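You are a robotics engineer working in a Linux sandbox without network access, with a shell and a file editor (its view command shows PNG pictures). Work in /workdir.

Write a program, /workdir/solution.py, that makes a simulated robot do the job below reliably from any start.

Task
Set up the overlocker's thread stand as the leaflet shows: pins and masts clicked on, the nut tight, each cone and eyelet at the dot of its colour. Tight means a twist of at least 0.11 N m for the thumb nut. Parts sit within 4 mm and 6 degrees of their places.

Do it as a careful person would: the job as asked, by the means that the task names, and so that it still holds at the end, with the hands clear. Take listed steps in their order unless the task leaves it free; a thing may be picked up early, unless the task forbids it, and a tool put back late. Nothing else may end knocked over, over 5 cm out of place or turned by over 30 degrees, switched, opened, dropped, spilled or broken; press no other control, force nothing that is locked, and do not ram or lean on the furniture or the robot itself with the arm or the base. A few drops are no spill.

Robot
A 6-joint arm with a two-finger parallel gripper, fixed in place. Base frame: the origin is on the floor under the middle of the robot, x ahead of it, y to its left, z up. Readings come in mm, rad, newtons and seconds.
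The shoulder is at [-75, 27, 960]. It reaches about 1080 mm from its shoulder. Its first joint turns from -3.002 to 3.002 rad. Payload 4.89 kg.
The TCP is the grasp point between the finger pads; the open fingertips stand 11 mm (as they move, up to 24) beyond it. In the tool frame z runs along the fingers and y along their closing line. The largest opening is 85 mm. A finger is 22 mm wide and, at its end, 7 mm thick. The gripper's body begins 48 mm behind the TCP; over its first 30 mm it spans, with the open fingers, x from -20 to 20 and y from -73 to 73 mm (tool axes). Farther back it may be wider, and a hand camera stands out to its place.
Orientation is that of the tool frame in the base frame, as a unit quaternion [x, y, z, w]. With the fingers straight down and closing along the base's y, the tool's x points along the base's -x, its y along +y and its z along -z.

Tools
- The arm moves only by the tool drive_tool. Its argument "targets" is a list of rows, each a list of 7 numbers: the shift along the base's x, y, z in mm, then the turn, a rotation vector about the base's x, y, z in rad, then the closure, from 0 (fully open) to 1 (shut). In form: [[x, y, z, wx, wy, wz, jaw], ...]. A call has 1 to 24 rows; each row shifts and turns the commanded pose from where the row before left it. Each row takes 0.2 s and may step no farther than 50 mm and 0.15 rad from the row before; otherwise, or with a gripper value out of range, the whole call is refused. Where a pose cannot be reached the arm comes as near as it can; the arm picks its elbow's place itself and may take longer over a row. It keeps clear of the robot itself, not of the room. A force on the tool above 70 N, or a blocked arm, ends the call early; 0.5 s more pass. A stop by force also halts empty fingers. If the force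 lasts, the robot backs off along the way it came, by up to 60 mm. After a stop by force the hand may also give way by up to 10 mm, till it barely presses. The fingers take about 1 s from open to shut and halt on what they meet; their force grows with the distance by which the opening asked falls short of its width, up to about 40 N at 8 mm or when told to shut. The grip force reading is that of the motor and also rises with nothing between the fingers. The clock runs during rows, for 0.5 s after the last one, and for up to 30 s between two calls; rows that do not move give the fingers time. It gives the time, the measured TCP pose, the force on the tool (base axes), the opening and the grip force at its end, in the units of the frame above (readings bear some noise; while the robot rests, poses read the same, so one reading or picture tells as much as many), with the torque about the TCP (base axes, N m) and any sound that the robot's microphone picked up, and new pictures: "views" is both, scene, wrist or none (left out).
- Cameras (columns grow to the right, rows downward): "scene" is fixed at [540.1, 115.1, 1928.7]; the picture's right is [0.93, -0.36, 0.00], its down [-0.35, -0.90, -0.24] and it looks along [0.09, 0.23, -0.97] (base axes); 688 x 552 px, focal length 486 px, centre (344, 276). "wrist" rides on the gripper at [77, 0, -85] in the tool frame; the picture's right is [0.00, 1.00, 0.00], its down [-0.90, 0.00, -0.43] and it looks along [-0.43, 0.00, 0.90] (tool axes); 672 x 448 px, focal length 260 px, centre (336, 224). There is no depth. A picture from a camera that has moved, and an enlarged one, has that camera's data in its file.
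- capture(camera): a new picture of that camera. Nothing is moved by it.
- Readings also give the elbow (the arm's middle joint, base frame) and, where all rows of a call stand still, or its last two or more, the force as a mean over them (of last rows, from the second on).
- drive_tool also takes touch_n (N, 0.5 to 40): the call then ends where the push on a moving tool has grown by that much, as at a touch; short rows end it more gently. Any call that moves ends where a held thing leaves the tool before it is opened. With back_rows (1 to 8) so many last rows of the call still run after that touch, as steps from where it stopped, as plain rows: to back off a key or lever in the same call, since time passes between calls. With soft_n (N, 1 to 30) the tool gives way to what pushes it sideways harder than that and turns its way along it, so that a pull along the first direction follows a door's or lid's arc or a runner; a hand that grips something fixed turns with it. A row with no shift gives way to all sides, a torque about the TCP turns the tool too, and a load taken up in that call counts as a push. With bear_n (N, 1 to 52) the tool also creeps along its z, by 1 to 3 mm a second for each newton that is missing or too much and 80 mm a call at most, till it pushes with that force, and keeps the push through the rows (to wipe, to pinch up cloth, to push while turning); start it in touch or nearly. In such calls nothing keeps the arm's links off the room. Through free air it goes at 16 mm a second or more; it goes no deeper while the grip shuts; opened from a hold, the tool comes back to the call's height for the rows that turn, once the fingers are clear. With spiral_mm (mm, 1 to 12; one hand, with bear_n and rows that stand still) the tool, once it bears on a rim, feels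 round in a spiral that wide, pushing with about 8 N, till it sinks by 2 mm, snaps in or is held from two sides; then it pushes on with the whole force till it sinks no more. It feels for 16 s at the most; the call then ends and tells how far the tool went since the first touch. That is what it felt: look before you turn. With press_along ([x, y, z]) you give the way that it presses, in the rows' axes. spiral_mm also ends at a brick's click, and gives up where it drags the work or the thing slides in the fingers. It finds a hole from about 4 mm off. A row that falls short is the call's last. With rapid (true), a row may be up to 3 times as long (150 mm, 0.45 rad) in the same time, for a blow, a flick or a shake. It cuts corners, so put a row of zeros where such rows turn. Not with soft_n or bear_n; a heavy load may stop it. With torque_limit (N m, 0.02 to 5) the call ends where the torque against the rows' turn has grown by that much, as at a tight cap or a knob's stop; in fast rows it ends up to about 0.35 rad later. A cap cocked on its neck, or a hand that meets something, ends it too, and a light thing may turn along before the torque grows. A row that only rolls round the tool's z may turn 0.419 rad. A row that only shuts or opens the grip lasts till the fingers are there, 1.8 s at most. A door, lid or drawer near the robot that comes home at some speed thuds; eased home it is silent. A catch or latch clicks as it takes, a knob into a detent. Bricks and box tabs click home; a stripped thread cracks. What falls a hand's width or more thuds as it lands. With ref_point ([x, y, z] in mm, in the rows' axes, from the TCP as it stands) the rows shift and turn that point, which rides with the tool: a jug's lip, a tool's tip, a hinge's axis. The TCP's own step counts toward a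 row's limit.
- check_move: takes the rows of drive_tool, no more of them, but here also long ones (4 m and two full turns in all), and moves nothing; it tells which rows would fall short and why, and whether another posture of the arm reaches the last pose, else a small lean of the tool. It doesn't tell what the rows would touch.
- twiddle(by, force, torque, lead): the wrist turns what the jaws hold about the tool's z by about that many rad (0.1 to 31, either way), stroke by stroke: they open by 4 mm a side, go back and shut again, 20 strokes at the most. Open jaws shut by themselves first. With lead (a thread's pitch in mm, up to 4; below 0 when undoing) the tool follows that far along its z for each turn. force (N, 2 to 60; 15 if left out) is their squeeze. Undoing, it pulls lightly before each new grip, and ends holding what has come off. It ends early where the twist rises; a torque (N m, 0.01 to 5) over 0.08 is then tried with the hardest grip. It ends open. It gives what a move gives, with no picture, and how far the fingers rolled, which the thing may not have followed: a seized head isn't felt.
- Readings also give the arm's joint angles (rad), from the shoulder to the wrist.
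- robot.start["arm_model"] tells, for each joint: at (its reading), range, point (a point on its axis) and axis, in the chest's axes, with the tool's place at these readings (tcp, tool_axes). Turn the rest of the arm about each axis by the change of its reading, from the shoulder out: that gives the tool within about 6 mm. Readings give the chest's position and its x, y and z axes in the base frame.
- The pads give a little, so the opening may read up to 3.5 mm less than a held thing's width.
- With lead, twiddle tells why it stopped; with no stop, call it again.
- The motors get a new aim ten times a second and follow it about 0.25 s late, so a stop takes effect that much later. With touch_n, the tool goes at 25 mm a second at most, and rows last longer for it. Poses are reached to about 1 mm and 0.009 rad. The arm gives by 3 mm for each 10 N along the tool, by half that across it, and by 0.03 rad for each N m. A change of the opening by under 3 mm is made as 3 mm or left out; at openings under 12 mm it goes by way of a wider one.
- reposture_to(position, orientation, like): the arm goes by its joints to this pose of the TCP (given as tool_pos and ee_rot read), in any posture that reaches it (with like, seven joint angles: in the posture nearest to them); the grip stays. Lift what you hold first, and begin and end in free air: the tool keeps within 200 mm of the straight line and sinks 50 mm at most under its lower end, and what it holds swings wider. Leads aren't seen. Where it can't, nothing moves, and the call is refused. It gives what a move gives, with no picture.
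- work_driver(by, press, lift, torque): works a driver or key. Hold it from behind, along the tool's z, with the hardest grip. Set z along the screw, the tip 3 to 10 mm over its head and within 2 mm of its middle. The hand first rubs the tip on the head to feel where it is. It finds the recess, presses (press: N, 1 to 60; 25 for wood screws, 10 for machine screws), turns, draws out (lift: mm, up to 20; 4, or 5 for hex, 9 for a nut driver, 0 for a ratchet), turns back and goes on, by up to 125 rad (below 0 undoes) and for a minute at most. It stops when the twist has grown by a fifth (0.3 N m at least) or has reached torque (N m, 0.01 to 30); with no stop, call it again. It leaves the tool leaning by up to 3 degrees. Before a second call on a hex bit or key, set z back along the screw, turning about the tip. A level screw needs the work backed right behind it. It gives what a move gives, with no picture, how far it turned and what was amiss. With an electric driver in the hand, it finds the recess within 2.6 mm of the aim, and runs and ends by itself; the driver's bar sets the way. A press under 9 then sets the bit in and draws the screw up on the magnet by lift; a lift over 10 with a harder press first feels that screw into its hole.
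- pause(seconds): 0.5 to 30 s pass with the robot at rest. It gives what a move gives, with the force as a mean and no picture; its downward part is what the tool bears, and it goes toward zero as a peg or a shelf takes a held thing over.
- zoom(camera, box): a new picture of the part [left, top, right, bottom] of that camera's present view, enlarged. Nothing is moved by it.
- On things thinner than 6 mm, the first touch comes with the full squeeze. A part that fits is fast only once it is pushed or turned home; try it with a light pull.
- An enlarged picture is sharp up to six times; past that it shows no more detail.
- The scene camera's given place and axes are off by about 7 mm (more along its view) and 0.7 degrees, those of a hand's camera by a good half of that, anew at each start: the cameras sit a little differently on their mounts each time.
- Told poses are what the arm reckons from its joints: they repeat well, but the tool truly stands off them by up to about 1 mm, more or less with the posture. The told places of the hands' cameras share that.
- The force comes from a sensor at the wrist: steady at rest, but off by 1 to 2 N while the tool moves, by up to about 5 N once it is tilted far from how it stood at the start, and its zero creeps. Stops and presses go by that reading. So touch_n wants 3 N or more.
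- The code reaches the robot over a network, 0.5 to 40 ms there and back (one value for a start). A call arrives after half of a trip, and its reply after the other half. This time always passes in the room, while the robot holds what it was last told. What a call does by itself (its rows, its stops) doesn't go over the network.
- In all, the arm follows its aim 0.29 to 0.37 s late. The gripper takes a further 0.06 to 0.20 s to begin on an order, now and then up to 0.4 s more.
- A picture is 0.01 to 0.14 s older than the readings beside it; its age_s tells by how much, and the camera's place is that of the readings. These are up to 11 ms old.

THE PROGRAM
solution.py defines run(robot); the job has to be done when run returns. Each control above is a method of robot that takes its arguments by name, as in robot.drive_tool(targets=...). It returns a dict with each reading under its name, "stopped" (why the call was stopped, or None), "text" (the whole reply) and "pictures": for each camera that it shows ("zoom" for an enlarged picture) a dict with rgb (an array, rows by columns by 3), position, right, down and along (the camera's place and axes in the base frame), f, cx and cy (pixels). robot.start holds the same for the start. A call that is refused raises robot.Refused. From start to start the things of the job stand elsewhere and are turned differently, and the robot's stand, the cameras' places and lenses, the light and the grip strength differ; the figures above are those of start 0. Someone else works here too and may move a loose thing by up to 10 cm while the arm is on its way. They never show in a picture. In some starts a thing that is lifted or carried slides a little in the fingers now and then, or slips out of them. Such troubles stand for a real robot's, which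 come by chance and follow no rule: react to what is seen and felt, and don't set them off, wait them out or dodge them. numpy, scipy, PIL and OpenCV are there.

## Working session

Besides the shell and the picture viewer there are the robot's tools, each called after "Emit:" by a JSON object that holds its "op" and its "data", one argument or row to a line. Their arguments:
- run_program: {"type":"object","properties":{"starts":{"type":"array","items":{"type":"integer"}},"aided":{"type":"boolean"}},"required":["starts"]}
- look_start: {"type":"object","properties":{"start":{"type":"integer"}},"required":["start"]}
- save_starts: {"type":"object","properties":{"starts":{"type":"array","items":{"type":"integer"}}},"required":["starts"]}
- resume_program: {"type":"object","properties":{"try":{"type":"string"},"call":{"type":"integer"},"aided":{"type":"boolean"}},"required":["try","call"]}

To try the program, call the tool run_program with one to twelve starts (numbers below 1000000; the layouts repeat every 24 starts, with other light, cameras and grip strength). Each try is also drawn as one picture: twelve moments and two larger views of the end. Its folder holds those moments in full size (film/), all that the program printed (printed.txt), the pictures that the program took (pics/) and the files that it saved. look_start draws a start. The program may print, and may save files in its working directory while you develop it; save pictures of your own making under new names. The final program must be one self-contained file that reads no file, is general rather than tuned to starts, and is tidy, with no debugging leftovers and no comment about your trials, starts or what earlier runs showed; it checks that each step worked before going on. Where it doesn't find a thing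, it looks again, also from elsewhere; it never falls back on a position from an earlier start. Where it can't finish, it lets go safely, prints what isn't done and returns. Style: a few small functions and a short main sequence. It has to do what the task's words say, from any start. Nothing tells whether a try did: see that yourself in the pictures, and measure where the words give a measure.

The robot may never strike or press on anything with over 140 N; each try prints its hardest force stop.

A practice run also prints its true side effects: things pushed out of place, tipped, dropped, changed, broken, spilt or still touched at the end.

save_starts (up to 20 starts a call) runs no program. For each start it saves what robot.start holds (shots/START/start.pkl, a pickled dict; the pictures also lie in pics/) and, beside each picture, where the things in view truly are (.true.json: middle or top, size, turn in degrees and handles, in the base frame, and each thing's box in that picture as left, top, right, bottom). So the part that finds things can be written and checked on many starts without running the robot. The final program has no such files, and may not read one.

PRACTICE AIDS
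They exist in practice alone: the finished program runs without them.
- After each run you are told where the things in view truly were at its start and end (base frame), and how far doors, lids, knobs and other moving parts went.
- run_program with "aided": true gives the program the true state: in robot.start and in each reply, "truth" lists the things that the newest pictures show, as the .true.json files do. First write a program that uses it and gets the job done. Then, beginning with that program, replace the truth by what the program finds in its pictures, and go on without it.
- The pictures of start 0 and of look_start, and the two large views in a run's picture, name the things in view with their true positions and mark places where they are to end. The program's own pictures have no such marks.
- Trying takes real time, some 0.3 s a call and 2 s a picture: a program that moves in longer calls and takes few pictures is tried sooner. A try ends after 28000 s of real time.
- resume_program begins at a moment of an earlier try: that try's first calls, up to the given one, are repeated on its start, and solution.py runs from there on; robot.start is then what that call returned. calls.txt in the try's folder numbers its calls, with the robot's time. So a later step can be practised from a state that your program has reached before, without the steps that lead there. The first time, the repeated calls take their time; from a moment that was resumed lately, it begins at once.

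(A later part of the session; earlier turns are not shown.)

```bash
cd /workdir && cat src/b_vision.py
```

```text
# ---------------------------------------------------------------- seeing

# Mean and spread of (brightness, red over blue, green over both), as logarithms and against the wood.
COLOURS = {"wood": ((-0.1, 0.005, 0.0), (0.22, 0.035, 0.018)),
           "white": ((0.08, -0.2, -0.03), (0.25, 0.06, 0.02)),
           "black": ((-0.95, -0.22, -0.04), (0.4, 0.11, 0.035)),
           "red": ((-0.7, 0.75, -0.48), (0.4, 0.25, 0.13)),
           "green": ((-0.8, -0.38, 0.48), (0.4, 0.15, 0.12)),
           "blue": ((-0.7, -1.05, -0.13), (0.4, 0.25, 0.06)),
           "yellow": ((-0.4, 1.05, 0.42), (0.4, 0.3, 0.12)),
           "other": ((-0.4, 0.3, 0.0), (0.7, 0.6, 0.3))}
PLATE_TINT = (0.13, -0.25, -0.03)
GONE, RECOGNISED, BEYOND_DOUBT = 0.47, 0.6, 0.75
USUAL_TABLE_HEIGHT, CLUTTER_HEIGHT = 740.0, 300.0


def blurred(image, sigma):
    return cv2.GaussianBlur(np.float32(image), (0, 0), sigma)


def grown(mask, pixels):
    size = 2 * int(round(pixels)) + 1
    return cv2.dilate(mask, cv2.getStructuringElement(cv2.MORPH_ELLIPSE, (size, size)))


def sample(image, pixels):
    x, y = np.moveaxis(pixels.astype(np.float32), -1, 0)
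    return cv2.remap(image, x, y, cv2.INTER_LINEAR, borderMode=cv2.BORDER_REPLICATE)


def fill(mask, pixels, value=1):
    hull = cv2.convexHull(np.clip(pixels * 16, -1e6, 1e6).astype(np.int32))
    cv2.fillConvexPoly(mask, hull, value, cv2.LINE_8, 4)


def opposed(rgb):
    red, green, blue = cv2.split(rgb)
    return np.dstack([(red + green + blue) / 3, red - blue, green - (red + blue) / 2])


def colour_features(rgb, blur):
    return opposed(np.log(blurred(rgb, blur) + 4))


def gradients(features, blur):
    """Colour gradients along x and y, scaled so that a faint but true edge measures about 1."""
    return [cv2.Sobel(features * np.float32([1, 2.5, 2.5]), -1, *order, scale=blur * 5) for order in ((1, 0), (0, 1))]


def edge_directions(gx, gy):
    """Cosine and sine of twice the angle of each edge, fading to nothing where the edge is weak."""
    return np.dstack([dot(gx, gx) - dot(gy, gy), 2 * dot(gx, gy)]) / (dot(gx, gx) + dot(gy, gy) + 1)[..., None]


@dataclass(eq=False)
class View:
    """A picture with its camera, and a mask of the pixels that something hides."""
    rgb: np.ndarray
    hidden: np.ndarray
    pose: np.ndarray
    f: float
    centre: np.ndarray

    @classmethod
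    def of(cls, picture):
        axes = np.array([picture[name] for name in ("right", "down", "along")]).T
        return cls(picture["rgb"], np.zeros(picture["rgb"].shape[:2], np.uint8), frame(picture["position"], axes),
                   picture["f"], np.array([picture["cx"], picture["cy"]]) - 0.5)

    @cached_property
    def slopes(self):
        light = blurred(self.rgb, 5).mean(-1, keepdims=True) + 4
        return [slope / light for slope in gradients(opposed(blurred(self.rgb, 0.9)), 0.9)]

    def local(self, points):
        return (points - self.pose[:3, 3]) @ self.pose[:3, :3]

    def project(self, points):
        local = self.local(points)
        return self.f * local[..., :2] / np.maximum(local[..., 2:], 1) + self.centre

    def shows(self, pixels):
        inside = ((pixels > 3) & (pixels < np.array(self.hidden.shape[::-1]) - 4)).all(-1)
        return inside & (sample(self.hidden, pixels.reshape(-1, *pixels.shape[-2:])) == 0).reshape(inside.shape)

    def scale(self, point):
        """Pixels for each mm at this point."""
        return self.f / max(self.local(point)[2], 30)

    def cast(self, points, level):
        """Where the rays through these points meet a level."""
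        rays = points - self.pose[:3, 3]
        return self.pose[:3, 3] + rays * (level - self.pose[2, 3]) / np.minimum(rays[..., 2:], -1e-3)

    def without(self, shapes):
        """The same view, with what these convex shapes cover marked as hidden."""
        cover = np.zeros_like(self.hidden)
        for corners in shapes:
            if self.local(corners)[:, 2].min() > 5:
                fill(cover, self.project(corners))
        return replace(self, hidden=self.hidden | grown(cover, 3))

    def around(self, points, margin):
        pixels, size = self.project(points), np.array(self.hidden.shape[::-1])
        low = np.clip(pixels.min(0) - margin, 0, size - 16).astype(int)
        high = np.clip(pixels.max(0) + margin, low + 16, size).astype(int)
        window = np.s_[low[1]:high[1], low[0]:high[0]]
        return replace(self, rgb=self.rgb[window], hidden=self.hidden[window], centre=self.centre - low)


def outline(view, part, pose):
    """Visible points of the part's outline (part frame), their normals in the picture and their weights."""
    solids = part.solids[:1 if part is BASE else None]
    cover = np.zeros_like(view.hidden)
    for solid in solids:
        fill(cover, view.project(apply(pose, solid.corners)))
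    found = []
    for solid, is_mark in [(s, False) for s in solids] + [(s, True) for s in part.marks]:
        pixels = view.project(apply(pose, solid.corners))
        ring = cv2.convexHull(pixels.astype(np.float32), returnPoints=False)[:, 0]
        ring = np.r_[ring, ring[0]]
        run = np.r_[0, np.cumsum(norm(np.diff(pixels[ring], axis=0)))]
        stops = np.linspace(0, run[-1], min(int(run[-1] / (1.0 if is_mark else 2.5)), 200), endpoint=False)
        points = np.stack([np.interp(stops, run, c) for c in solid.corners[ring].T], 1)
        normals = unit(np.diff(pixels[ring], axis=0))[np.searchsorted(run, stops, "right") - 1, ::-1] * [1, -1]
        pixels = view.project(apply(pose, points))
        good = view.shows(pixels) & (is_mark | (sample(cover, (pixels + 2.5 * normals)[None])[0] == 0))
        weight = 1.0 if solid.colour in COLOURS and (is_mark or part is not BASE) else 0.4
        found.append((points[good], normals[good], np.full(good.sum(), weight)))
    return [np.concatenate(column) for column in zip(*found)]


def outline_scores(view, part, pose, trials, blur):
    """How well, up to 1, edges in the picture run along the outline at each of the trial poses."""
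    points, normals, weights = outline(view, part, pose)
    if len(points) < 15:
        return np.zeros(len(trials))
    directions = edge_directions(*gradients(colour_features(view.rgb, blur), blur))
    wanted = np.c_[normals[:, 0] ** 2 - normals[:, 1] ** 2, 2 * normals.prod(1)] * (weights / weights.sum())[:, None]
    return np.einsum("tpk,pk->t", sample(directions, view.project(apply(trials, points))), wanted)


def edge_matches(view, part, pose, reach):
    """For each outline point, the strongest edge within reach (pixels) along its normal."""
    points, normals, weights = outline(view, part, pose)
    if not len(points):
        return points, normals, normals, weights
    line = view.project(apply(pose, points))[:, None] + normals[:, None] * np.linspace(-reach, reach, 33)[:, None]
    gx, gy = (sample(slope, line) for slope in view.slopes)
    strength = norm(gx * normals[:, :1, None] + gy * normals[:, 1:, None])
    peaks = (strength / np.maximum(strength.max(1, keepdims=True), 1e-6)) ** 16
    targets = (line * peaks[..., None]).sum(1) / np.maximum(peaks.sum(1), 1e-6)[:, None]
    return points, normals, targets, weights * np.minimum(strength.max(1) / 2, 1)


def misfit(view, pose, matches):
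    points, normals, targets, weights = matches
    return dot(view.project(apply(pose, points)) - targets, normals) * weights


def locate(view, part, pose, pivot, spread):
    """Fits the part's outline to the picture and returns the pose and its score.

    The part may shift along and turn about the axes of pivot by up to the six numbers in spread.
    """
    scale = view.scale(apply(pose, part.middle)[0])
    spread = np.array(spread, float)
    free = np.flatnonzero(spread)
    travel = spread * ([1] * 3 + [part.radius] * 3)
    view = view.around(apply(pose, part.points), norm(travel) * scale + 15)
    grid = max(1.0, 1.5 / scale, (np.prod(2 * travel[free]) / 3000) ** (1 / len(free)))
    steps = np.array(list(product(*(np.arange(-n, n + 1) * s / max(n, 1) for s, n in zip(spread, travel // grid)))))

    def moved(step):
        return pivot @ twist(step) @ inv(pivot) @ pose

    def residuals(values, matches):
        step[free] = values
        return np.r_[misfit(view, moved(step), matches), values / spread[free] * np.sqrt(len(matches[0]) + 1) / 6]

    scores = outline_scores(view, part, pose, moved(steps), max(1.0, 0.4 * grid * scale))
    step = steps[np.argmax(scores - 0.03 * norm(steps[:, free] / spread[free]))]
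    for reach in np.maximum(np.array([1.5, 1.0, 0.5]) * grid * scale, 2.2):
        step[free] = least_squares(residuals, step[free], args=(edge_matches(view, part, moved(step), reach),),
                                   loss="cauchy", f_scale=reach / 4, x_scale=spread[free], max_nfev=15).x
    pose = moved(step)
    return pose, outline_scores(view, part, pose, pose[None], max(1.0, 0.35 * scale))[0]


def background(features, seen, usual, tolerance):
    """The colour that a bare surface has at each cell, under the light that falls there."""
    coarse, seen = features[::8, ::8], seen[::8, ::8]
    alike = seen & (abs(coarse - usual)[..., 1:] < (0.09, 0.05)).all(-1)
    local = np.median(coarse[alike], 0) if alike.sum() > 20 else np.float32(usual)
    for _ in range(6):
        bare = (seen & (abs(coarse - local) < tolerance).all(-1))[..., None]
        spread = blurred(np.dstack([coarse * bare, bare]), 4)
        local = (spread[..., :3] + 0.02 * local) / (spread[..., 3:] + 0.02)
    return cv2.resize(local, features.shape[1::-1])


class Ground:
    """A picture laid out on the table's level: each cell's likelihood of each colour, and its edges."""
    CELL = 1.5

    def __init__(self, view, level, low, high, wood):
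        self.view, self.level, self.corner = view, level, low[:2]
        columns, rows = ((high - low)[:2] / self.CELL).astype(int)
        places = self.place(np.stack(np.meshgrid(np.arange(columns), np.arange(rows)), -1))
        pixels = view.project(places)
        self.seen = view.shows(pixels) & (unit(view.pose[:3, 3] - places)[..., 2] > 0.55)
        features = blurred(sample(colour_features(view.rgb, 0.7), pixels), 0.6)
        self.tints = features - background(features, self.seen, wood, (0.35, 0.05, 0.03))
        odds = [np.exp(-dot(off, off) / 2) / np.sqrt(np.prod(spread, dtype=np.float32)) + 1e-12
                for mean, spread in COLOURS.values() for off in [(self.tints - np.float32(mean)) / np.float32(spread)]]
        self.colours = dict(zip(COLOURS, odds / sum(odds)))
        self.wood = self.seen & (self.colours["wood"] > 0.5)
        self.edges = edge_directions(*gradients(blurred(features, 0.6), 0.8))
        self.blank(~self.seen)

    def place(self, cells):
        return np.concatenate([self.corner + self.CELL * cells, np.full(cells.shape[:-1] + (1,), self.level)], -1)

    def cells(self, points):
        return (self.view.cast(points, self.level)[..., :2] - self.corner) / self.CELL

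    def mask(self, shapes, margin=0.0):
        mask = np.zeros(self.seen.shape, np.uint8)
        for corners in shapes:
            fill(mask, self.cells(corners))
        return grown(mask, margin / self.CELL) > 0

    def share_seen(self, thing):
        cells = self.cells(thing.points)
        inside = ((cells > 20) & (cells < np.array(self.seen.shape[::-1]) - 20)).all(1)
        return (inside * sample(np.float32(self.seen), cells[None])[0]).mean()

    def blank(self, mask):
        """Lets these cells speak neither for nor against any part."""
        for likelihood in self.colours.values():
            likelihood[mask] = 0.45
        self.edges[mask], self.seen[mask] = 0, False

    def explain(self, thing):
        """Takes a known thing out of the search; the base's plate then counts as bare ground."""
        shapes = thing.shapes
        if thing.part is BASE:
            plate = self.mask(shapes[:1], 3) & self.seen
            off = (self.tints - background(self.tints, plate, PLATE_TINT, (0.15, 0.025, 0.02))) / (0.11, 0.035, 0.05)
            plain = np.exp(-dot(off, off) ** 2) * plate
            self.colours["wood"] += self.colours["white"] * plain
            self.colours["white"] *= 1 - plain
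            shapes = shapes[1:] + [apply(thing.pose, mark.corners) for mark in BASE.marks]
        self.blank(self.mask(shapes, 2))

    def scores(self, part, pose, reach):
        """How well, up to 1, the part's silhouette fits for each shift of up to reach (mm) from a pose."""
        eye = self.view.pose[:3, 3]
        shapes = [(solid.colour, apply(pose, solid.corners)) for solid in part.solids]
        shapes.sort(key=lambda shape: -norm(shape[1].mean(0) - eye) * (not part.marks))
        if (eye - pose[:3, 3]) @ pose[:3, 2] > 0:
            shapes += [(mark.colour, apply(pose, mark.corners)) for mark in part.marks]
        layers = [(colour, self.cells(corners)) for colour, corners in shapes]
        every = np.concatenate([cells for _, cells in layers])
        low, slack = np.floor(every.min(0)).astype(int) - 5, int(reach / self.CELL)
        high = np.ceil(every.max(0)).astype(int) + 5
        if (low < slack).any() or (high + slack > self.seen.shape[::-1]).any():
            return np.zeros((2 * slack + 1,) * 2, np.float32)
        names = list(dict.fromkeys(colour for colour, _ in layers))
        labels = np.zeros((high - low)[::-1], np.uint8)
        for colour, cells in layers:
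            fill(labels, cells - low, names.index(colour) + 1)
        body = np.uint8(labels > 0)
        masks = {name: labels == k + 1 for k, name in enumerate(names) if name in COLOURS}
        masks["wood"] = grown(body, 4) > grown(body, 1)
        gx, gy = (cv2.Sobel(blurred(body, 0.6), -1, *order) for order in ((1, 0), (0, 1)))
        window = np.s_[low[1] - slack:high[1] + slack, low[0] - slack:high[0] + slack]
        edges = np.dstack([gx * gx - gy * gy, 2 * gx * gy]) / ((gx * gx + gy * gy).sum() + 1e-6)
        score = 0.45 * cv2.matchTemplate(self.edges[window], np.float32(edges), cv2.TM_CCORR)
        for name, mask in masks.items():
            template = np.float32(mask / max(mask.sum(), 1))
            score += 0.55 / len(masks) * cv2.matchTemplate(self.colours[name][window], template, cv2.TM_CCORR)
        return score

    def match(self, part, pose, reach):
        """The best of these scores and its pose."""
        scores = self.scores(part, pose, reach)
        _, best, _, cell = cv2.minMaxLoc(scores)
        return best, frame(np.r_[(np.array(cell) - len(scores) // 2) * self.CELL, 0]) @ pose

    def support(self, thing):
        """The score of a thing where it is, making up in part for what is hidden of it."""
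        return 0.25 + (self.match(thing.part, thing.pose, 2)[0] - 0.25) / max(self.share_seen(thing), 0.6)

    def follow(self, part, pose, degrees):
        """Like match, but the part may also have turned a little on the table."""
        pivot = frame(apply(pose, part.middle)[0])
        turns = np.linspace(-degrees, degrees, 7) * DEG if part.sides or abs(pose[2, 2]) < 0.9 else [0.0]
        tries = [self.match(part, pivot @ turn(UP, angle) @ inv(pivot) @ pose, 24) for angle in turns]
        return self.match(part, max(tries, key=lambda t: t[0])[1], 5)

    def seeds(self, solid):
        """The middles of those patches, amid wood, that have about the colour and girth of a solid."""
        depth = blurred(cv2.distanceTransform(np.uint8(self.colours[solid.colour] > 0.5), cv2.DIST_L2, 5), 1.5)
        depth, girth = depth * self.CELL, np.ptp(solid.corners[:, 0]) / 2
        peaks = (depth >= grown(depth, 6)) & (depth > 0.3 * girth) & (depth < 1.7 * girth + 4)
        company = cv2.blur(np.where(self.seen, self.colours["wood"], 1), (80, 80))
        return self.place(cv2.connectedComponentsWithStats(np.uint8(peaks & (company > 0.25)))[3][1:])

    def search(self, part, level_at):
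        """Scores and poses of the part at rest, the best one for each patch of its colour."""
        found = []
        for seed, tilt in product(self.seeds(part.anchor), part.rests):
            rest = part.resting(tilt, level_at(seed))
            spot = apply(rest, part.anchor.corners.mean(0))[0]
            pivot, rest = frame(self.view.cast(seed, spot[2]) * [1, 1, 0]), frame(spot * [-1, -1, 0]) @ rest
            step = 5 if part.marks else 12
            span = 360 if tilt % 180 else 360 / part.sides if part.sides else 1
            trial = cache(lambda yaw: self.match(part, pivot @ turn(UP, yaw * DEG) @ rest, 0.2 * part.radius + 8))
            yaw = max(np.arange(0, span, step), key=lambda yaw: trial(yaw)[0])
            if trial(yaw)[0] > 0.4:
                score, pose = self.follow(part, trial(yaw)[1], step / 2)
                found.append((score - 0.03 * (tilt > 0), pose))
        return found


def sightings(grounds, solid, places):
    """Those few of a grid of places at which several pictures show a patch of a solid's colour and girth."""
    blur, votes = np.ptp(solid.corners[:, 0]) / 4 / Ground.CELL, 0
    for ground in grounds:
        patches = ground.colours[solid.colour] * ground.seen
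        votes += sample(blurred(patches, blur) - blurred(patches, 3 * blur), ground.cells(places)) / len(grounds)
    for _ in range(4):
        best = np.unravel_index(votes.argmax(), votes.shape)
        if votes[best] < 0.1:
            break
        print(f"      sighting {solid.colour} {places[best]} {votes[best]:.2f}")  #DEV
        yield places[best]
        votes[norm(places - places[best]) < 45] = 0


def triangulate(grounds, part, pose, reach):
    """Shifts a part any way, by up to reach, to where several pictures bear it out best; returns score and pose."""
    middle, steps = apply(pose, part.middle), np.linspace(-reach, reach, 13)
    shifts, total = np.stack(np.meshgrid(steps, steps, steps), -1).reshape(1, -1, 3), 0
    for ground in grounds:
        scores = ground.scores(part, pose, 1.7 * reach)
        total += sample(scores, ground.cells(middle + shifts) - ground.cells(middle) + len(scores) // 2) / len(grounds)
    total -= np.maximum(grounds[0].level - apply(pose, part.points)[:, 2].min() - shifts[..., 2], 0) / 50
    return total.max(), frame(shifts[0, total.argmax()]) @ pose


def fit_any_way(grounds, part, place):
    """The pose, however tilted, that several pictures show for a part with its anchor near a place."""
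    def trial(angles, pivot, place, reach):
        pose = frame(place, Rotation.from_euler("ZYX", angles, degrees=True).as_matrix()) @ frame(-pivot)
        return *triangulate(grounds, part, pose, reach), np.array(angles)

    def climb(best):
        for step in (12, 6, 3, 1.5):
            while True:
                place = apply(best[1], part.middle)[0]
                tries = [trial(best[2] + step * way, part.middle, place, 2 + step / 2) for way in np.array(ways)]
                best, before = max(tries, key=lambda t: t[0]), best
                if best[0] < before[0] + 0.002:
                    break
        return best

    ways, starts = list(product((-1, 0, 1), (-1, 0, 1), [0])), product(range(0, 360, 20), range(0, 181, 20), [0])
    if part is BAR:
        ways += [(0, 0, -3), (0, 0, 3)]
        starts = [(heading, tilt, roll) for heading in range(0, 360, 8)
                  for tilt, roll in ((0, 0), (20, 0), (-20, 0), (45, 0), (-45, 0), (0, 90), (0, -90), (0, 180))]
    tries = [trial(angles, part.anchor.corners.mean(0), place, 0.2 * part.radius + 10) for angles in starts]
    return max(map(climb, sorted(tries, key=lambda t: -t[0])[:4]), key=lambda t: t[0])[1]
```

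```bash
cd /workdir && cat src/c_room.py
```

```text
class Room:
    """What is known of the table and of the things on it."""

    def __init__(self, scene):
        height, width = scene.rgb.shape[:2]
        middle = colour_features(scene.rgb[height // 4:-height // 4, width // 4:-width // 4], 2)
        self.wood = np.median(middle, (0, 1))
        self.level = USUAL_TABLE_HEIGHT
        self.centre = scene.cast(scene.pose[:3, 3] + scene.pose[:3, 2], self.level)
        self.scene_fix = np.eye(4)
        self.clutter = self.spots = np.zeros((0, 3))
        self.insets = np.zeros(0)   # how far each spot is from the table's edge
        self.base = Thing(BASE)
        self.things = [Thing(seat.part) for step in LEAFLET for seat in step]

    @property
    def known(self):
        return [thing for thing in [self.base] + self.things if thing.pose is not None]

    @property
    def loose(self):
        return [thing for thing in self.things if thing.pose is not None and not thing.seat]

    @property
    def lost(self):
        return [thing for thing in self.things if thing.pose is None]

    @property
    def open_seats(self):
        """The open seats of the leaflet's first unfinished step, the farthest from the shoulder first."""
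        filled = [thing.seat for thing in self.things]
        seats = next(filter(None, ([seat for seat in step if seat not in filled] for step in LEAFLET)), [])
        outward = (self.base.pose[:3, 3] - SHOULDER) @ self.base.pose[:3, 0]
        return sorted(seats, key=lambda seat: -seat.place[0] * outward)

    def seat_pose(self, seat):
        return self.base.pose @ frame(seat.place)

    def is_topmost(self, thing):
        """Tells if no later part has been put on over a seated one."""
        later = self.things[self.things.index(thing) + 1:]
        return not any(other.seat and other.part is not thing.part and other.seat.place[:2] == thing.seat.place[:2]
                       for other in later)

    def is_astray(self, thing):
        """Tells if a loose thing is anywhere but at rest on the bare table."""
        points = thing.points
        return (self.off_plate(points).min() < 8 or abs(points[:, 2].min() - self.level) > 1.5
                or abs(thing.slant - thing.tilt) > 1)

    def move_base(self, pose):
        self.base.pose = pose
        for thing in self.things:
            if thing.seat:
                thing.pose = self.seat_pose(thing.seat)

    def off_plate(self, points):
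        """How far these points are from the base's plate, seen from above."""
        local = (points - self.base.pose[:3, 3]) @ self.base.pose[:3, :2]
        return norm(np.maximum(abs(local) - BASE.boxes[0, 1, :2], 0))

    def level_at(self, point):
        return self.level + PLATE * (self.off_plate(point) == 0)

    def peril(self, places):
        """How bad a fall from these places would be; a thing should end neither on the stand nor off the table."""
        height = np.maximum(places[..., 2] - self.level, 0)
        scatter = 40 + 0.7 * height
        distance, nearest = cKDTree(self.spots[:, :2]).query(places[..., :2])
        to_edge = np.minimum(self.insets[nearest] - distance, FARTHEST - norm((places - SHOULDER)[..., :2]))
        return height / 50 + 4 * np.exp(-self.off_plate(places) / scatter) + 8 * np.exp(-to_edge / scatter)

    def ground(self, view):
        reach = min(1.5 * (view.pose[2, 3] - self.level) + 220, 1000)
        centre = self.centre if reach == 1000 else view.pose[:3, 3]
        return Ground(view, self.level, centre - reach, centre + reach, self.wood)

    def find_base(self, ground):
        """Keeps the base's pose where the picture bears it out, else looks for it anew."""
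        if self.base.pose is not None:
            score, pose = ground.follow(BASE, self.base.pose, 3)
            if score > RECOGNISED - 0.1 and norm(apply(pose, BASE.points) - self.base.points).max() < 7:
                return
        score, pose = max(ground.search(BASE, lambda point: self.level), key=lambda t: t[0], default=(0, None))
        if score > RECOGNISED:
            self.move_base(locate(ground.view, BASE, pose, pose, [4, 4, 0, 0, 0, 0.03])[0])
        elif self.base.pose is None:
            raise Setback("the base is not in sight")

    def track(self, ground):
        """Brings the things that a picture shows up to date, and takes them out of it."""
        if ground.share_seen(self.base) > 0.8:
            self.find_base(ground)
        for thing in sorted(self.known, key=lambda thing: (thing is not self.base, -thing.points[:, 2].max())):
            if thing in self.loose and not self.is_astray(thing) and ground.share_seen(thing) > 0.85:
                score, pose = ground.follow(thing.part, thing.pose, 6)
                print(f"   follow {thing.part.name} {score:.2f} {pose[:2, 3] - thing.pose[:2, 3]}") if score < .68 else 0  #DEV
                if score < GONE:
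                    thing.lose()
                    continue
                if score > RECOGNISED:
                    thing.pose = pose
            ground.explain(thing)

    def recognise(self, ground):
        """Tracks the known things in a picture, and looks in it for lost ones that are at rest."""
        self.track(ground)
        for kinds in (CONES.values(), [BAR, HOLDER], [MAST, EXTENSION, NUT], [PIN]):
            found = [(score, pose, part) for part in kinds if any(thing.part is part for thing in self.lost)
                     for score, pose in ground.search(part, self.level_at)]
            for _, pose, part in sorted(found, key=lambda t: -t[0] - t[2].radius / 400):
                thing = next((thing for thing in self.lost if thing.part is part), None)
                if thing and ground.share_seen(Thing(part, pose)) > 0.6 and ground.match(part, pose, 3)[0] > RECOGNISED:
                    thing.pose = pose
                    print(f"   found {part.name} {_:.2f} {thing.middle} {pose[2, 2]:.1f} {TRUTH(thing)}")  #DEV
                    ground.explain(thing)

    def seek(self, grounds, target):
        """Looks in several pictures at once for lost things round a point, however they may lie."""
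        span, heights = np.arange(-300, 300, 5), np.arange(self.level + 8, max(target[2] + 30, self.level + 130), 8)
        places = np.stack(np.meshgrid(target[0] + span, target[1] + span, heights), -1).reshape(-1, len(heights), 3)
        places = places[cKDTree(self.spots[:, :2]).query(places[:, 0, :2])[0] < 80]
        for thing in sorted(self.lost, key=lambda thing: -thing.part.radius):
            best = RECOGNISED - 0.1 * thing.elusive
            for place in sightings(grounds, thing.part.anchor, places):
                pose = fit_any_way(grounds, thing.part, place)
                support = np.sort([ground.support(Thing(thing.part, pose)) for ground in grounds])[-3:].mean()
                print(f"      fit {thing.part.name} {support:.2f} {pose[:3, 3]}")  #DEV
                if support > best:
                    best, thing.pose = support, pose
                if best > BEYOND_DOUBT:
                    break
            if thing.pose is not None:
                print(f"   sought {thing.part.name} {best:.2f} {thing.middle} slant {thing.slant:.0f} {TRUTH(thing)}")  #DEV
                self.settle(thing)
                print(f"   settled {thing.middle} slant {thing.slant:.0f} astray {self.is_astray(thing)} seat {bool(thing.seat)} {TRUTH(thing)}")  #DEV
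                for ground in grounds:
                    ground.explain(thing)

    def settle(self, thing):
        """Rounds a measured pose off to one of rest, or to an open seat that the thing has slid on to by itself."""
        pivot, error = frame(thing.middle), (thing.tilt - thing.slant) * DEG
        pose = pivot @ turn(unit(cross(UP, thing.pose[:3, 2])), error) @ inv(pivot) @ thing.pose
        if norm(apply(pose, thing.part.points) - thing.points).max() < 4:
            thing.pose = pose
        height = (thing.points[:, 2] - self.level_at(thing.points)).min()
        if abs(height) < 5:
            thing.pose = raised(thing.pose, -height)
        for seat in self.open_seats:
            slides_on = seat.part is thing.part and (seat.part is HOLDER or seat.covered)
            if slides_on and thing.slant < 1 and norm((self.seat_pose(seat) - thing.pose)[:3, 3]) < 5:
                thing.seat, thing.pose = seat, self.seat_pose(seat)

    def map_table(self, ground):
        """Notes the free spots of the table, and as clutter all that borders it but its front edge."""
        bare = np.uint8(ground.wood | ground.mask([shape for thing in self.known for shape in thing.shapes], 12))
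        bare = cv2.morphologyEx(bare, cv2.MORPH_OPEN, np.ones((5, 5)))
        border = max(cv2.findContours(bare, cv2.RETR_EXTERNAL, cv2.CHAIN_APPROX_NONE)[0], key=cv2.contourArea)
        top, hull = np.zeros_like(bare), np.zeros_like(bare)
        cv2.fillPoly(top, [border], 1)
        fill(hull, border[:, 0])
        rim = ground.place(border[::9, 0])
        inward = rim + 45 * unit((SHOULDER - rim) * [1, 1, 0])
        rim = rim[sample(hull, ground.cells(inward)[None])[0] > 0]
        self.clutter = (rim[:, None] + np.arange(10, CLUTTER_HEIGHT, 25)[:, None] * UP).reshape(-1, 3)
        insets = cv2.distanceTransform(top, cv2.DIST_L2, 5)[::14, ::14] * ground.CELL
        self.spots, self.insets = ground.place(np.argwhere(insets > 75)[:, ::-1] * 14), insets[insets > 75]
```

```bash
cd /workdir && cat src/d_plan.py
```

```text
# ---------------------------------------------------------------- planning

TIP_GAP, TIGHT, ROOMY = 1.8, 3.0, 25.0   # gaps: of fingertips over the table, the least elsewhere, on the way
STRADDLE, RELEASE = 18.0, 12.0           # how much wider than a thing the fingers are before and after holding it
MOST_LEAN = 75.0                         # degrees from straight down
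MESH, SPAN = 32.0, 9                     # of the lattice on which ways are found: its spacing, and cells to each side
DRAG = 45.0                              # how far a thing is drawn at a time, where it cannot be taken
HOVER = 16.0                             # how far over its seat a part is looked at


def gap(pose, boxes, points, rounded=False):
    """The distance, up to ROOMY, between a cloud of points and boxes, or cylinders, that ride on a pose."""
    local = pose[:3, :3].T @ points.T - (pose[:3, 3] @ pose[:3, :3])[:, None]
    if rounded:
        local[0], local[1] = np.sqrt(local[0] ** 2 + local[1] ** 2), 0
    low, high = boxes[:, 0, :, None], boxes[:, 1, :, None]
    local = local[:, ((local > low.min(0) - ROOMY) & (local < high.max(0) + ROOMY)).all(0)]
    outside = np.maximum(np.maximum(low - local, local - high), 0)
    return np.sqrt((outside ** 2).sum(1).min(initial=ROOMY ** 2))


def posture_cost(joints):
    """Grows with the tool's lean and toward the ends of the joints' travel; infinite beyond them."""
    lean = np.arccos(np.clip(-skeleton(joints)[-1][..., 2, 2], -1, 1)) / DEG
    margin = np.minimum(joints - JOINT_LOW, JOINT_HIGH - joints)
    cost = lean ** 2 / 80 + (np.maximum(0.3 - margin, 0) * [0, 0, 90, 30, 30, 20]).sum(-1) + abs(joints[..., 5])
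    return np.where((margin > 0).all(-1), cost, np.inf)


def cheapest(costs, surcharge):
    """The least total and its index; the costly surcharge is only worked out where it can matter."""
    best = np.inf, None
    for index in np.argsort(costs):
        if costs[index] >= best[0]:
            break
        best = min(best, (costs[index] + surcharge(index), index), key=lambda t: t[0])
    return best


class Obstacles:
    """The clutter and the things that the arm has to stay clear of."""

    def __init__(self, room, without=None):
        self.room, self.level = room, room.level
        self.points = np.concatenate([room.clutter, [[0, 0, 0]]] + [t.points for t in room.known if t is not without])
        self.tree = cKDTree(self.points)
        self.above = cache(lambda floor: self.points[self.points[:, 2] > floor + 0.5])

    def clearance(self, joints, opening, floor=None, load=None):
        """The least gap round the arm, its hand and its load; the fingertips may come down to a floor."""
        bend, first, second, third, tool = skeleton(joints)
        limbs = np.linspace([bend, first, second, third], [first, second, third, tool[:3, 3] - 115 * tool[:3, 2]], 16)
        limb_gaps = np.minimum(self.tree.query(limbs, distance_upper_bound=80)[0], limbs[..., 2] - self.level)
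        boxes = hand_boxes(opening)
        corners = apply(tool, box_corners(boxes))
        heights = corners[..., 2].min(1) - (floor or self.level)
        if floor:
            fingers = boxes[:, 1, 2] > 0
            heights[fingers] = np.where(heights[fingers] > 1, ROOMY, 0)
        gaps = [(limb_gaps - [50, 48, 45, 40]).min(), heights.min(), segment_distance(corners, bend, first).min() - 42,
                gap(tool, boxes, self.above(round(floor or self.level, 1)))]
        if load:
            part, pose = load[0], tool @ load[1]
            gaps += [gap(pose, part.boxes, self.points, rounded=not part.sides),
                     apply(pose, part.points)[:, 2].min() - self.level]
        return min(gaps)

    def crowding(self, tool, openings, rise, floor):
        """The cost of working at a pose that the tool comes straight down to from rise above."""
        joints = joints_for(raised(tool, np.linspace(0, rise, int(rise / 22) + 2)))
        if np.isinf(posture_cost(joints)).any():
            return np.inf
        least = 15.0
        for step, opening in [(joints[0], openings[0])] + [(step, openings[1]) for step in joints]:
            least = min(least, self.clearance(step, opening, floor))
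            if least < TIGHT:
                return np.inf
        return (15 - least) ** 2 / 3

    def lattice(self, start, goal, load):
        """Postures beside, above and below the direct way: their joints, points of the hand, and a toll per mm."""
        probes = np.array([[0, 0, 24], [95, 0, -100], [0, 70, -50], [0, -70, -50], [0, 0, -HAND]])
        if load:
            probes = np.r_[probes, apply(load[1], box_corners(load[0].boxes).reshape(-1, 3)[:8])]
        fine = apply(skeleton(np.linspace(start, goal, 30))[-1], probes)
        direct = skeleton(np.linspace(start, goal, int(norm(np.diff(fine, axis=0)).max(1).sum() / MESH) + 2))[-1]
        heading = (direct[-1] - direct[0])[:3, 3] * [1, 1, 0]
        aside = unit(cross(UP, heading) if norm(heading) > 60 else (direct[0, :3, 3] - SHOULDER) * [1, 1, 0])
        span = np.arange(-SPAN, SPAN + 1) * MESH
        tools = frame(span[:, None, None] * aside + span[:, None] * UP) @ direct[:, None, None]
        joints, points = joints_for(tools), apply(tools, probes)
        lowest = points[..., 2].min(-1)
        if load:
            below = apply(tools @ load[1], load[0].middle)[..., 0, :]
            below[..., 2] = lowest
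            toll = 1 + self.room.peril(below)
        else:
            toll = 1 + np.maximum(self.level + 140 - lowest, 0) / 50
        low, high = np.min([JOINT_LOW, start, goal], 0) - 0.01, np.max([JOINT_HIGH, start, goal], 0) + 0.01
        toll[((joints < low) | (joints > high)).any(-1) | (lowest < self.level - 10)] = np.inf
        return joints, points, toll

    def ray(self, joints, way, opening, load):
        """Joint angles and gaps along a straight line from a posture, for as far as it is clear."""
        leg = joints_for(frame(np.outer(np.arange(0, 150, 6), way)) @ skeleton(joints)[-1])
        gaps = np.array([self.clearance(stop, opening, load=load) for stop in leg])
        clear = np.isfinite(posture_cost(leg)) & (gaps >= np.minimum(np.maximum.accumulate(gaps), 1.5))
        count = 1 + np.cumprod(clear[1:]).sum()
        return leg[:count], gaps[:count]

    def way_out(self, joints, opening, load):
        """Joint angles along that straight line from a posture on which there is the most room."""
        ways = [unit(np.array(way)) for way in product((-1, 0, 1), (-1, 0, 1), (1, 0)) if any(way)]
        return max((self.ray(joints, way, opening, load) for way in ways), key=lambda ray: ray[1].sum())[0]

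    def route(self, start, goal, opening, load=None):
        """Joint angles along a clear way from start to goal, if need be with a straight way out and in."""
        with suppress(Setback):
            return self.lattice_route(start, goal, opening, load)
        out, back = self.way_out(start, opening, load), self.way_out(goal, opening, load)[::-1]
        return np.concatenate([out, self.lattice_route(out[-1], back[0], opening, load), back])

    def lattice_route(self, start, goal, opening, load):
        """Joint angles along the cheapest clear way over the lattice; a load is kept low and out of peril."""
        joints, points, toll = self.lattice(start, goal, load)
        first, last = (0, SPAN, SPAN), (len(joints) - 1, SPAN, SPAN)
        to_go = 1.5 * norm(points - points[last]).max(-1)
        room_at = cache(lambda node: self.clearance(joints[node], opening, load=load))
        frontier, parents = [(0.0, 0.0, first, first, 0.0)], {}
        while last not in parents:
            if not frontier:
                raise Setback("the arm finds no clear way")
            _, cost, node, parent, unchecked = heappop(frontier)
            if node in parents:
                continue
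            if unchecked:
                least = room_at(node)
                if least > 1 and least + room_at(parent) < unchecked:
                    stops = np.linspace(joints[parent], joints[node], int(unchecked / max(least, 8)) + 2)[1:-1]
                    least = min([least] + [self.clearance(stop, opening, load=load) for stop in stops])
                if least > 1:
                    cost += unchecked * ((ROOMY - least) / 5) ** 2
                    heappush(frontier, (cost + to_go[node], cost, node, parent, 0.0))
                continue
            parents[node] = parent
            near = np.array(list(product((0, 1), (-1, 0, 1), (-1, 0, 1)))) + node
            near = tuple(near[((near >= 0) & (near < toll.shape)).all(1)].T)
            lengths = norm(points[near] - points[node]).max(-1) + 1
            totals = np.where(abs(joints[near] - joints[node]).max(-1) < 0.8, cost + lengths * toll[near], np.inf)
            for other, total, length in zip(zip(*near), totals, lengths):
                if total < np.inf and other not in parents:
                    heappush(frontier, (total + to_go[other], total, other, node, length))
        nodes = [last]
        while nodes[-1] != first:
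            nodes.append(parents[nodes[-1]])
        print(f"   route {len(nodes)} nodes of {len(parents)} least {min(map(room_at, nodes)):.0f} lows {np.int32([points[n][:, 2].min() - self.level for n in nodes[::-2]])}") if load else 0  #DEV
        return np.concatenate([np.linspace(joints[a], joints[b], 7)[1:] for a, b in pairwise(nodes[::-1])])

    def passages(self, tool, entries, opening, load):
        """The least gap and the joint angles along each entry that the arm can follow to a pose."""
        for entry in entries:
            leg = joints_for(entry @ tool)
            if np.isfinite(posture_cost(leg)).all():
                least = min(self.clearance(joints, opening, load=load) for joints in leg[::3])
                if least > TIGHT:
                    yield least, leg


def entries_to(room, seat):
    """Motions that bring a part to a covered seat: from the front, along the row, or swung round the shoulder."""
    if not seat.covered:
        return []
    x, left_to_go = seat.place[0], np.linspace(1, 0, 40)
    shifts = np.array([[0, -75, 20], [0, -40, 20], [195 - x, 0, 0], [-195 - x, 0, 0]]) @ room.base.pose[:3, :3].T
    here = (room.seat_pose(seat)[:3, 3] - SHOULDER) * [1, 1, 0]
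    swings = np.arcsin(cross(unit(here), unit(here + shifts[2:]))[:, 2])
    return ([frame(np.outer(left_to_go, shift)) for shift in shifts]
            + [frame(SHOULDER) @ turn(UP, left_to_go * swing) @ frame(-SHOULDER) for swing in swings])


def viewpoints(target, leans, distances):
    """Tool poses from which the hand's camera has the target in plain sight, past the fingers."""
    sight = unit(np.array([-0.18, 0, 1]))
    return np.array([frame(target) @ turn(UP, yaw * DEG) @ turn(EY, (180 + lean) * DEG)
                     @ frame(-CAMERA[:3, 3] - distance * sight)
                     for yaw, lean, distance in product(range(0, 360, 20), leans, distances)])


@dataclass
class Move:
    """How a thing is taken and where it is put."""
    cost: float
    pick: np.ndarray      # the tool's pose as it takes the thing
    grasp: np.ndarray     # the tool's pose in the thing's frame
    width: float
    askew: float          # how much wider the thing may be for not lying square to the fingers
    floor: float          # the level that the fingertips may come down to
    goal: np.ndarray = None
    seat: Seat = None


@dataclass
class Goals:
    """Poses in which a thing may be put, each with a cost."""
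    poses: np.ndarray
    costs: np.ndarray
    ceiling: float = 0.0  # the height from which the thing has to come straight down
    lean: float = MOST_LEAN
    entries: list = ()


def rise_over(tool, opening, points):
    """How far the tool has to go up for its fingertips to be above these points."""
    return points[:, 2].max() - apply(tool, box_corners(hand_boxes(opening)))[..., 2].min() + 14


def grasps(thing, floor, skews, rolls):
    """Ways to take a thing from over a floor, with the hand square to it but for a skew and a roll in degrees."""
    part = thing.part
    sides = turn(UP, np.array([0, np.pi])) if part.sides == 1 else [np.eye(4)]
    poses = thing.pose @ part.spins()
    poses = poses[abs(poses[:, 2, 1]) < np.clip(abs(poses[:, 2, 1]).min() + 0.01, 0.12, 0.5)]
    for (rank, (height, width)), side, pose, skew, roll in product(enumerate(part.grips), sides, poses, skews, rolls):
        station, askew = frame([0, 0, height]) @ side, 0.5 * (abs(skew) + abs(roll))
        pivot, tip = frame((pose @ station)[:3, 3]), fingertip(width)
        squared = pivot @ turn(UP, skew * DEG) @ inv(pivot) @ pose @ turn(UP, roll * DEG)
        depth = pivot[2, 3] - floor - TIP_GAP - abs(squared[2, 1]) * ((width + askew + STRADDLE) / 2 + 7)
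        for pitched in station @ turn(EY, np.arange(0, 360, 5) * DEG):
            up, axis = (squared @ pitched)[2, :3], pitched[2, :3]
            if up[2] < -np.cos(MOST_LEAN * DEG) and depth > 3:
                once_upright = (height - TIP_GAP - 11 * abs(axis[0])) / max(-axis[2], 0.01)
                bite = 16 if thing.slant < 1 or axis[2] > -0.25 else np.clip(once_upright, 4, 16)
                centre, lowest = np.array([0, 0, tip - bite]), np.array([-11 * np.clip(6 * up[0], -1, 1), 0, tip])
                grasp = pitched @ frame(max(1 - depth / dot(centre - lowest, up), 0) * (centre - lowest) - centre)
                yield Move(6 * rank + 5 * askew + 16 - bite, squared @ grasp, grasp, width, askew, floor)


def best_goal(obstacles, part, grasp, width, goals):
    """The cost and the pose of the goal to which a part, so grasped, is best brought."""
    tools = goals.poses @ grasp
    costs = goals.costs + posture_cost(joints_for(tools))
    costs[(tools[:, 2, 2] > -np.cos((goals.lean + 1) * DEG)) | (abs(tools[:, 2, 1]) > 0.12)] = np.inf

    def crowding(k):
        points = apply(goals.poses[k], part.points)
        rise = max(rise_over(tools[k], width, points), goals.ceiling - goals.poses[k, 2, 3], HOVER)
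        cost = obstacles.crowding(tools[k], (width, width + RELEASE), rise, points[:, 2].min())
        if goals.entries and np.isfinite(cost):
            hover = raised(tools[k], goals.ceiling - goals.poses[k, 2, 3])
            if not any(least > 8 for least, _ in obstacles.passages(hover, goals.entries, width, (part, inv(grasp)))):
                return np.inf
        return cost

    cost, k = cheapest(costs, crowding)
    return cost, None if k is None else goals.poses[k]


def plan_move(room, thing, goals, skews=(0,), rolls=(0,)):
    """The best way to take a thing to one of the goals, or None."""
    part, obstacles, points = thing.part, Obstacles(room, without=thing), thing.points
    floors = [points[:, 2].min()]
    if room.off_plate(points).min() < 30 and abs(floors[0] - room.level - PLATE) > 0.5:
        floors.append(room.level + PLATE)
    moves, endings = [move for floor in floors for move in grasps(thing, floor, skews, rolls)], {}

    def ending(move):
        key = move.grasp.round(1).tobytes()
        if key not in endings:
            fits = all(gap(move.grasp, hand_boxes(move.width + spare), part.points) > 1 for spare in (5, STRADDLE))
            endings[key] = best_goal(obstacles, part, move.grasp, move.width, goals) if fits else (np.inf, None)
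        return endings[key]

    def surcharge(k):
        move = moves[k]
        opening = move.width + move.askew + STRADDLE
        if gap(move.pick, hand_boxes(opening), points) < 1:
            return np.inf
        rise = max(rise_over(move.pick, opening, points), 40)
        cost = obstacles.crowding(move.pick, (move.width, opening), rise, move.floor)
        return cost if np.isinf(cost) else cost + ending(move)[0]

    picks = np.array([move.pick for move in moves]).reshape(-1, 4, 4)
    cost, k = cheapest([move.cost for move in moves] + posture_cost(joints_for(picks)), surcharge)
    return None if k is None else replace(moves[k], cost=cost, goal=ending(moves[k])[1])


def plan_touch(room, thing, spots, shifts, leans=(0,)):
    """The tool pose that best puts the shut fingertips on one of some spots of a thing, and the best shift from there.

    The shifts are given with a cost each; the earlier spots are preferred.
    """
    obstacles, options = Obstacles(room, without=thing), []
    for (rank, spot), (shift, cost), yaw, lean in product(enumerate(spots), shifts, range(0, 360, 30), leans):
        tip = np.array([11 * np.sign(lean), 0, fingertip(0)])
        tool = frame(spot) @ turn(UP, yaw * DEG) @ turn(EY, (180 - lean) * DEG) @ frame(-tip)
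        options.append((cost + 5 * rank, tool, shift, spot[2] - 2))

    def crowding(k):
        _, tool, shift, floor = options[k]
        return sum(obstacles.crowding(frame(share * shift) @ tool, (0, 0), 30, floor) for share in (0, 0.5, 1)) / 3

    costs, tools, shifts, _ = map(np.array, zip(*options))
    _, k = cheapest(costs + posture_cost(joints_for(tools)), crowding)
    if k is None:
        raise Setback(f"the fingers cannot get at the {thing.part.name}")
    return tools[k], shifts[k]


def plan_drag(room, thing):
    """Where to touch a thing, and how to shift it toward open table; a bar on its side is tipped over."""
    points, tree = thing.points, Obstacles(room, without=thing).tree
    line = apply(thing.pose, np.outer([0, 0.3, -0.3], EX * 256 if thing.part is BAR else UP * thing.part.radius))
    line += thing.middle - line[0]
    spots = [points[np.argmax(points[:, 2] - norm((points - place)[:, :2]))] for place in line]
    shifts = DRAG * turn(UP, np.arange(0, 360, 30) * DEG)[:, :3, 0]
    if thing.part is BAR and abs(thing.pose[2, 1]) > 0.7:
        shifts = DRAG * unit(thing.pose[None, :3, 2] * [-1, -1, 0])
    spare = [np.mean([np.sqrt(tree.query(points + share * shift)[0].clip(0, 40)) for share in (0.2, 0.5, 1)])
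             for shift in shifts]
    costs = 60 * (room.peril(thing.middle + shifts) / 4 - spare)
    return plan_touch(room, thing, spots, sorted(zip(shifts, costs), key=lambda t: t[1])[:3], (0, 25, 50))


def free_spots(room, thing, tilt):
    """Goals at which a thing can rest with room round it and within easy reach."""
    rest = thing.part.resting(tilt, 0)
    spots = room.spots * [1, 1, 0] + room.level * UP
    spare = cKDTree(Obstacles(room, without=thing).points[:, :2]).query(spots[:, :2])[0]
    spare -= norm(apply(rest, thing.part.points)[:, :2]).max()
    costs = (norm(spots - thing.middle) / 20 + np.maximum(75 - spare, 0) + 6 * room.peril(spots + 50 * UP)
             + np.maximum(abs(norm((spots - SHOULDER)[:, :2]) - 620) - 90, 0) / 4)
    costs[spare < 25] = np.inf
    if tilt == thing.tilt and tilt % 180 == 0:
        costs[norm((spots - thing.middle)[:, :2]) < 40] = np.inf
    chosen = []
    while len(chosen) < 8 and np.isfinite(costs.min()):
        chosen.append((spots[costs.argmin()], costs.min()))
        costs[norm(spots - chosen[-1][0]) < 60] = np.inf
    if not chosen:
        raise Setback("the table has no free spot")
    sides = turn(UP, np.array([0, np.pi] if tilt % 180 else [0.0]))
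    turns = (turn(UP, np.arange(0, 360, 20) * DEG)[:, None] @ rest @ sides).reshape(-1, 4, 4)
    return Goals(np.concatenate([frame(spot) @ turns for spot, _ in chosen]),
                 np.repeat([cost for _, cost in chosen], len(turns)))


def lies_well(obstacles, part, pose):
    """Tells if a leaning hand has room to stand a part up from where it lies."""
    heading = np.arctan2(pose[1, 2], pose[0, 2])
    joints = joints_for(frame(apply(pose, part.middle)[0] + 22 * UP) @ turn(UP, heading) @ turn(EY, 230 * DEG))
    return pose[2, 2] > -0.5 and posture_cost(joints) < 50 and obstacles.clearance(joints, 40, obstacles.level) > 12


def places_to_lay(room, thing):
    goals, obstacles = free_spots(room, thing, thing.part.rests[1]), Obstacles(room, without=thing)
    goals.costs += [140 if lies_well(obstacles, thing.part, pose) else np.inf for pose in goals.poses]
    return goals


def seat_goals(room, seat):
    """Goals for a part on its seat, each way round that it fits."""
    part, home = seat.part, room.seat_pose(seat)
    poses = np.concatenate([raised(home, slide) @ part.spins() for slide in part.slides])
    return Goals(poses, 4 * (poses[:, 2, 3] - home[2, 3]), home[2, 3] + part.depth + HOVER, part.lean,
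                 entries_to(room, seat))


def plan(room, thing, seat):
    """The next move of a thing: to its seat, else upright within easy reach, else to lie where it can be stood up."""
    move = thing.upright and not room.is_astray(thing) and plan_move(room, thing, seat_goals(room, seat))
    if move:
        return replace(move, seat=seat)
    move = plan_move(room, thing, free_spots(room, thing, 0))
    if not (thing.upright or thing.part is BAR or move and lies_well(Obstacles(room, thing), thing.part, thing.pose)):
        goals = places_to_lay(room, thing)
        move = min(filter(None, [move, plan_move(room, thing, goals)]), key=lambda move: move.cost, default=None)
        move = move or plan_move(room, thing, goals, (0, -12, 12, -24, 24), (0, -10, 10, -20, 20))
    return move and replace(move, cost=move.cost + 200)
```

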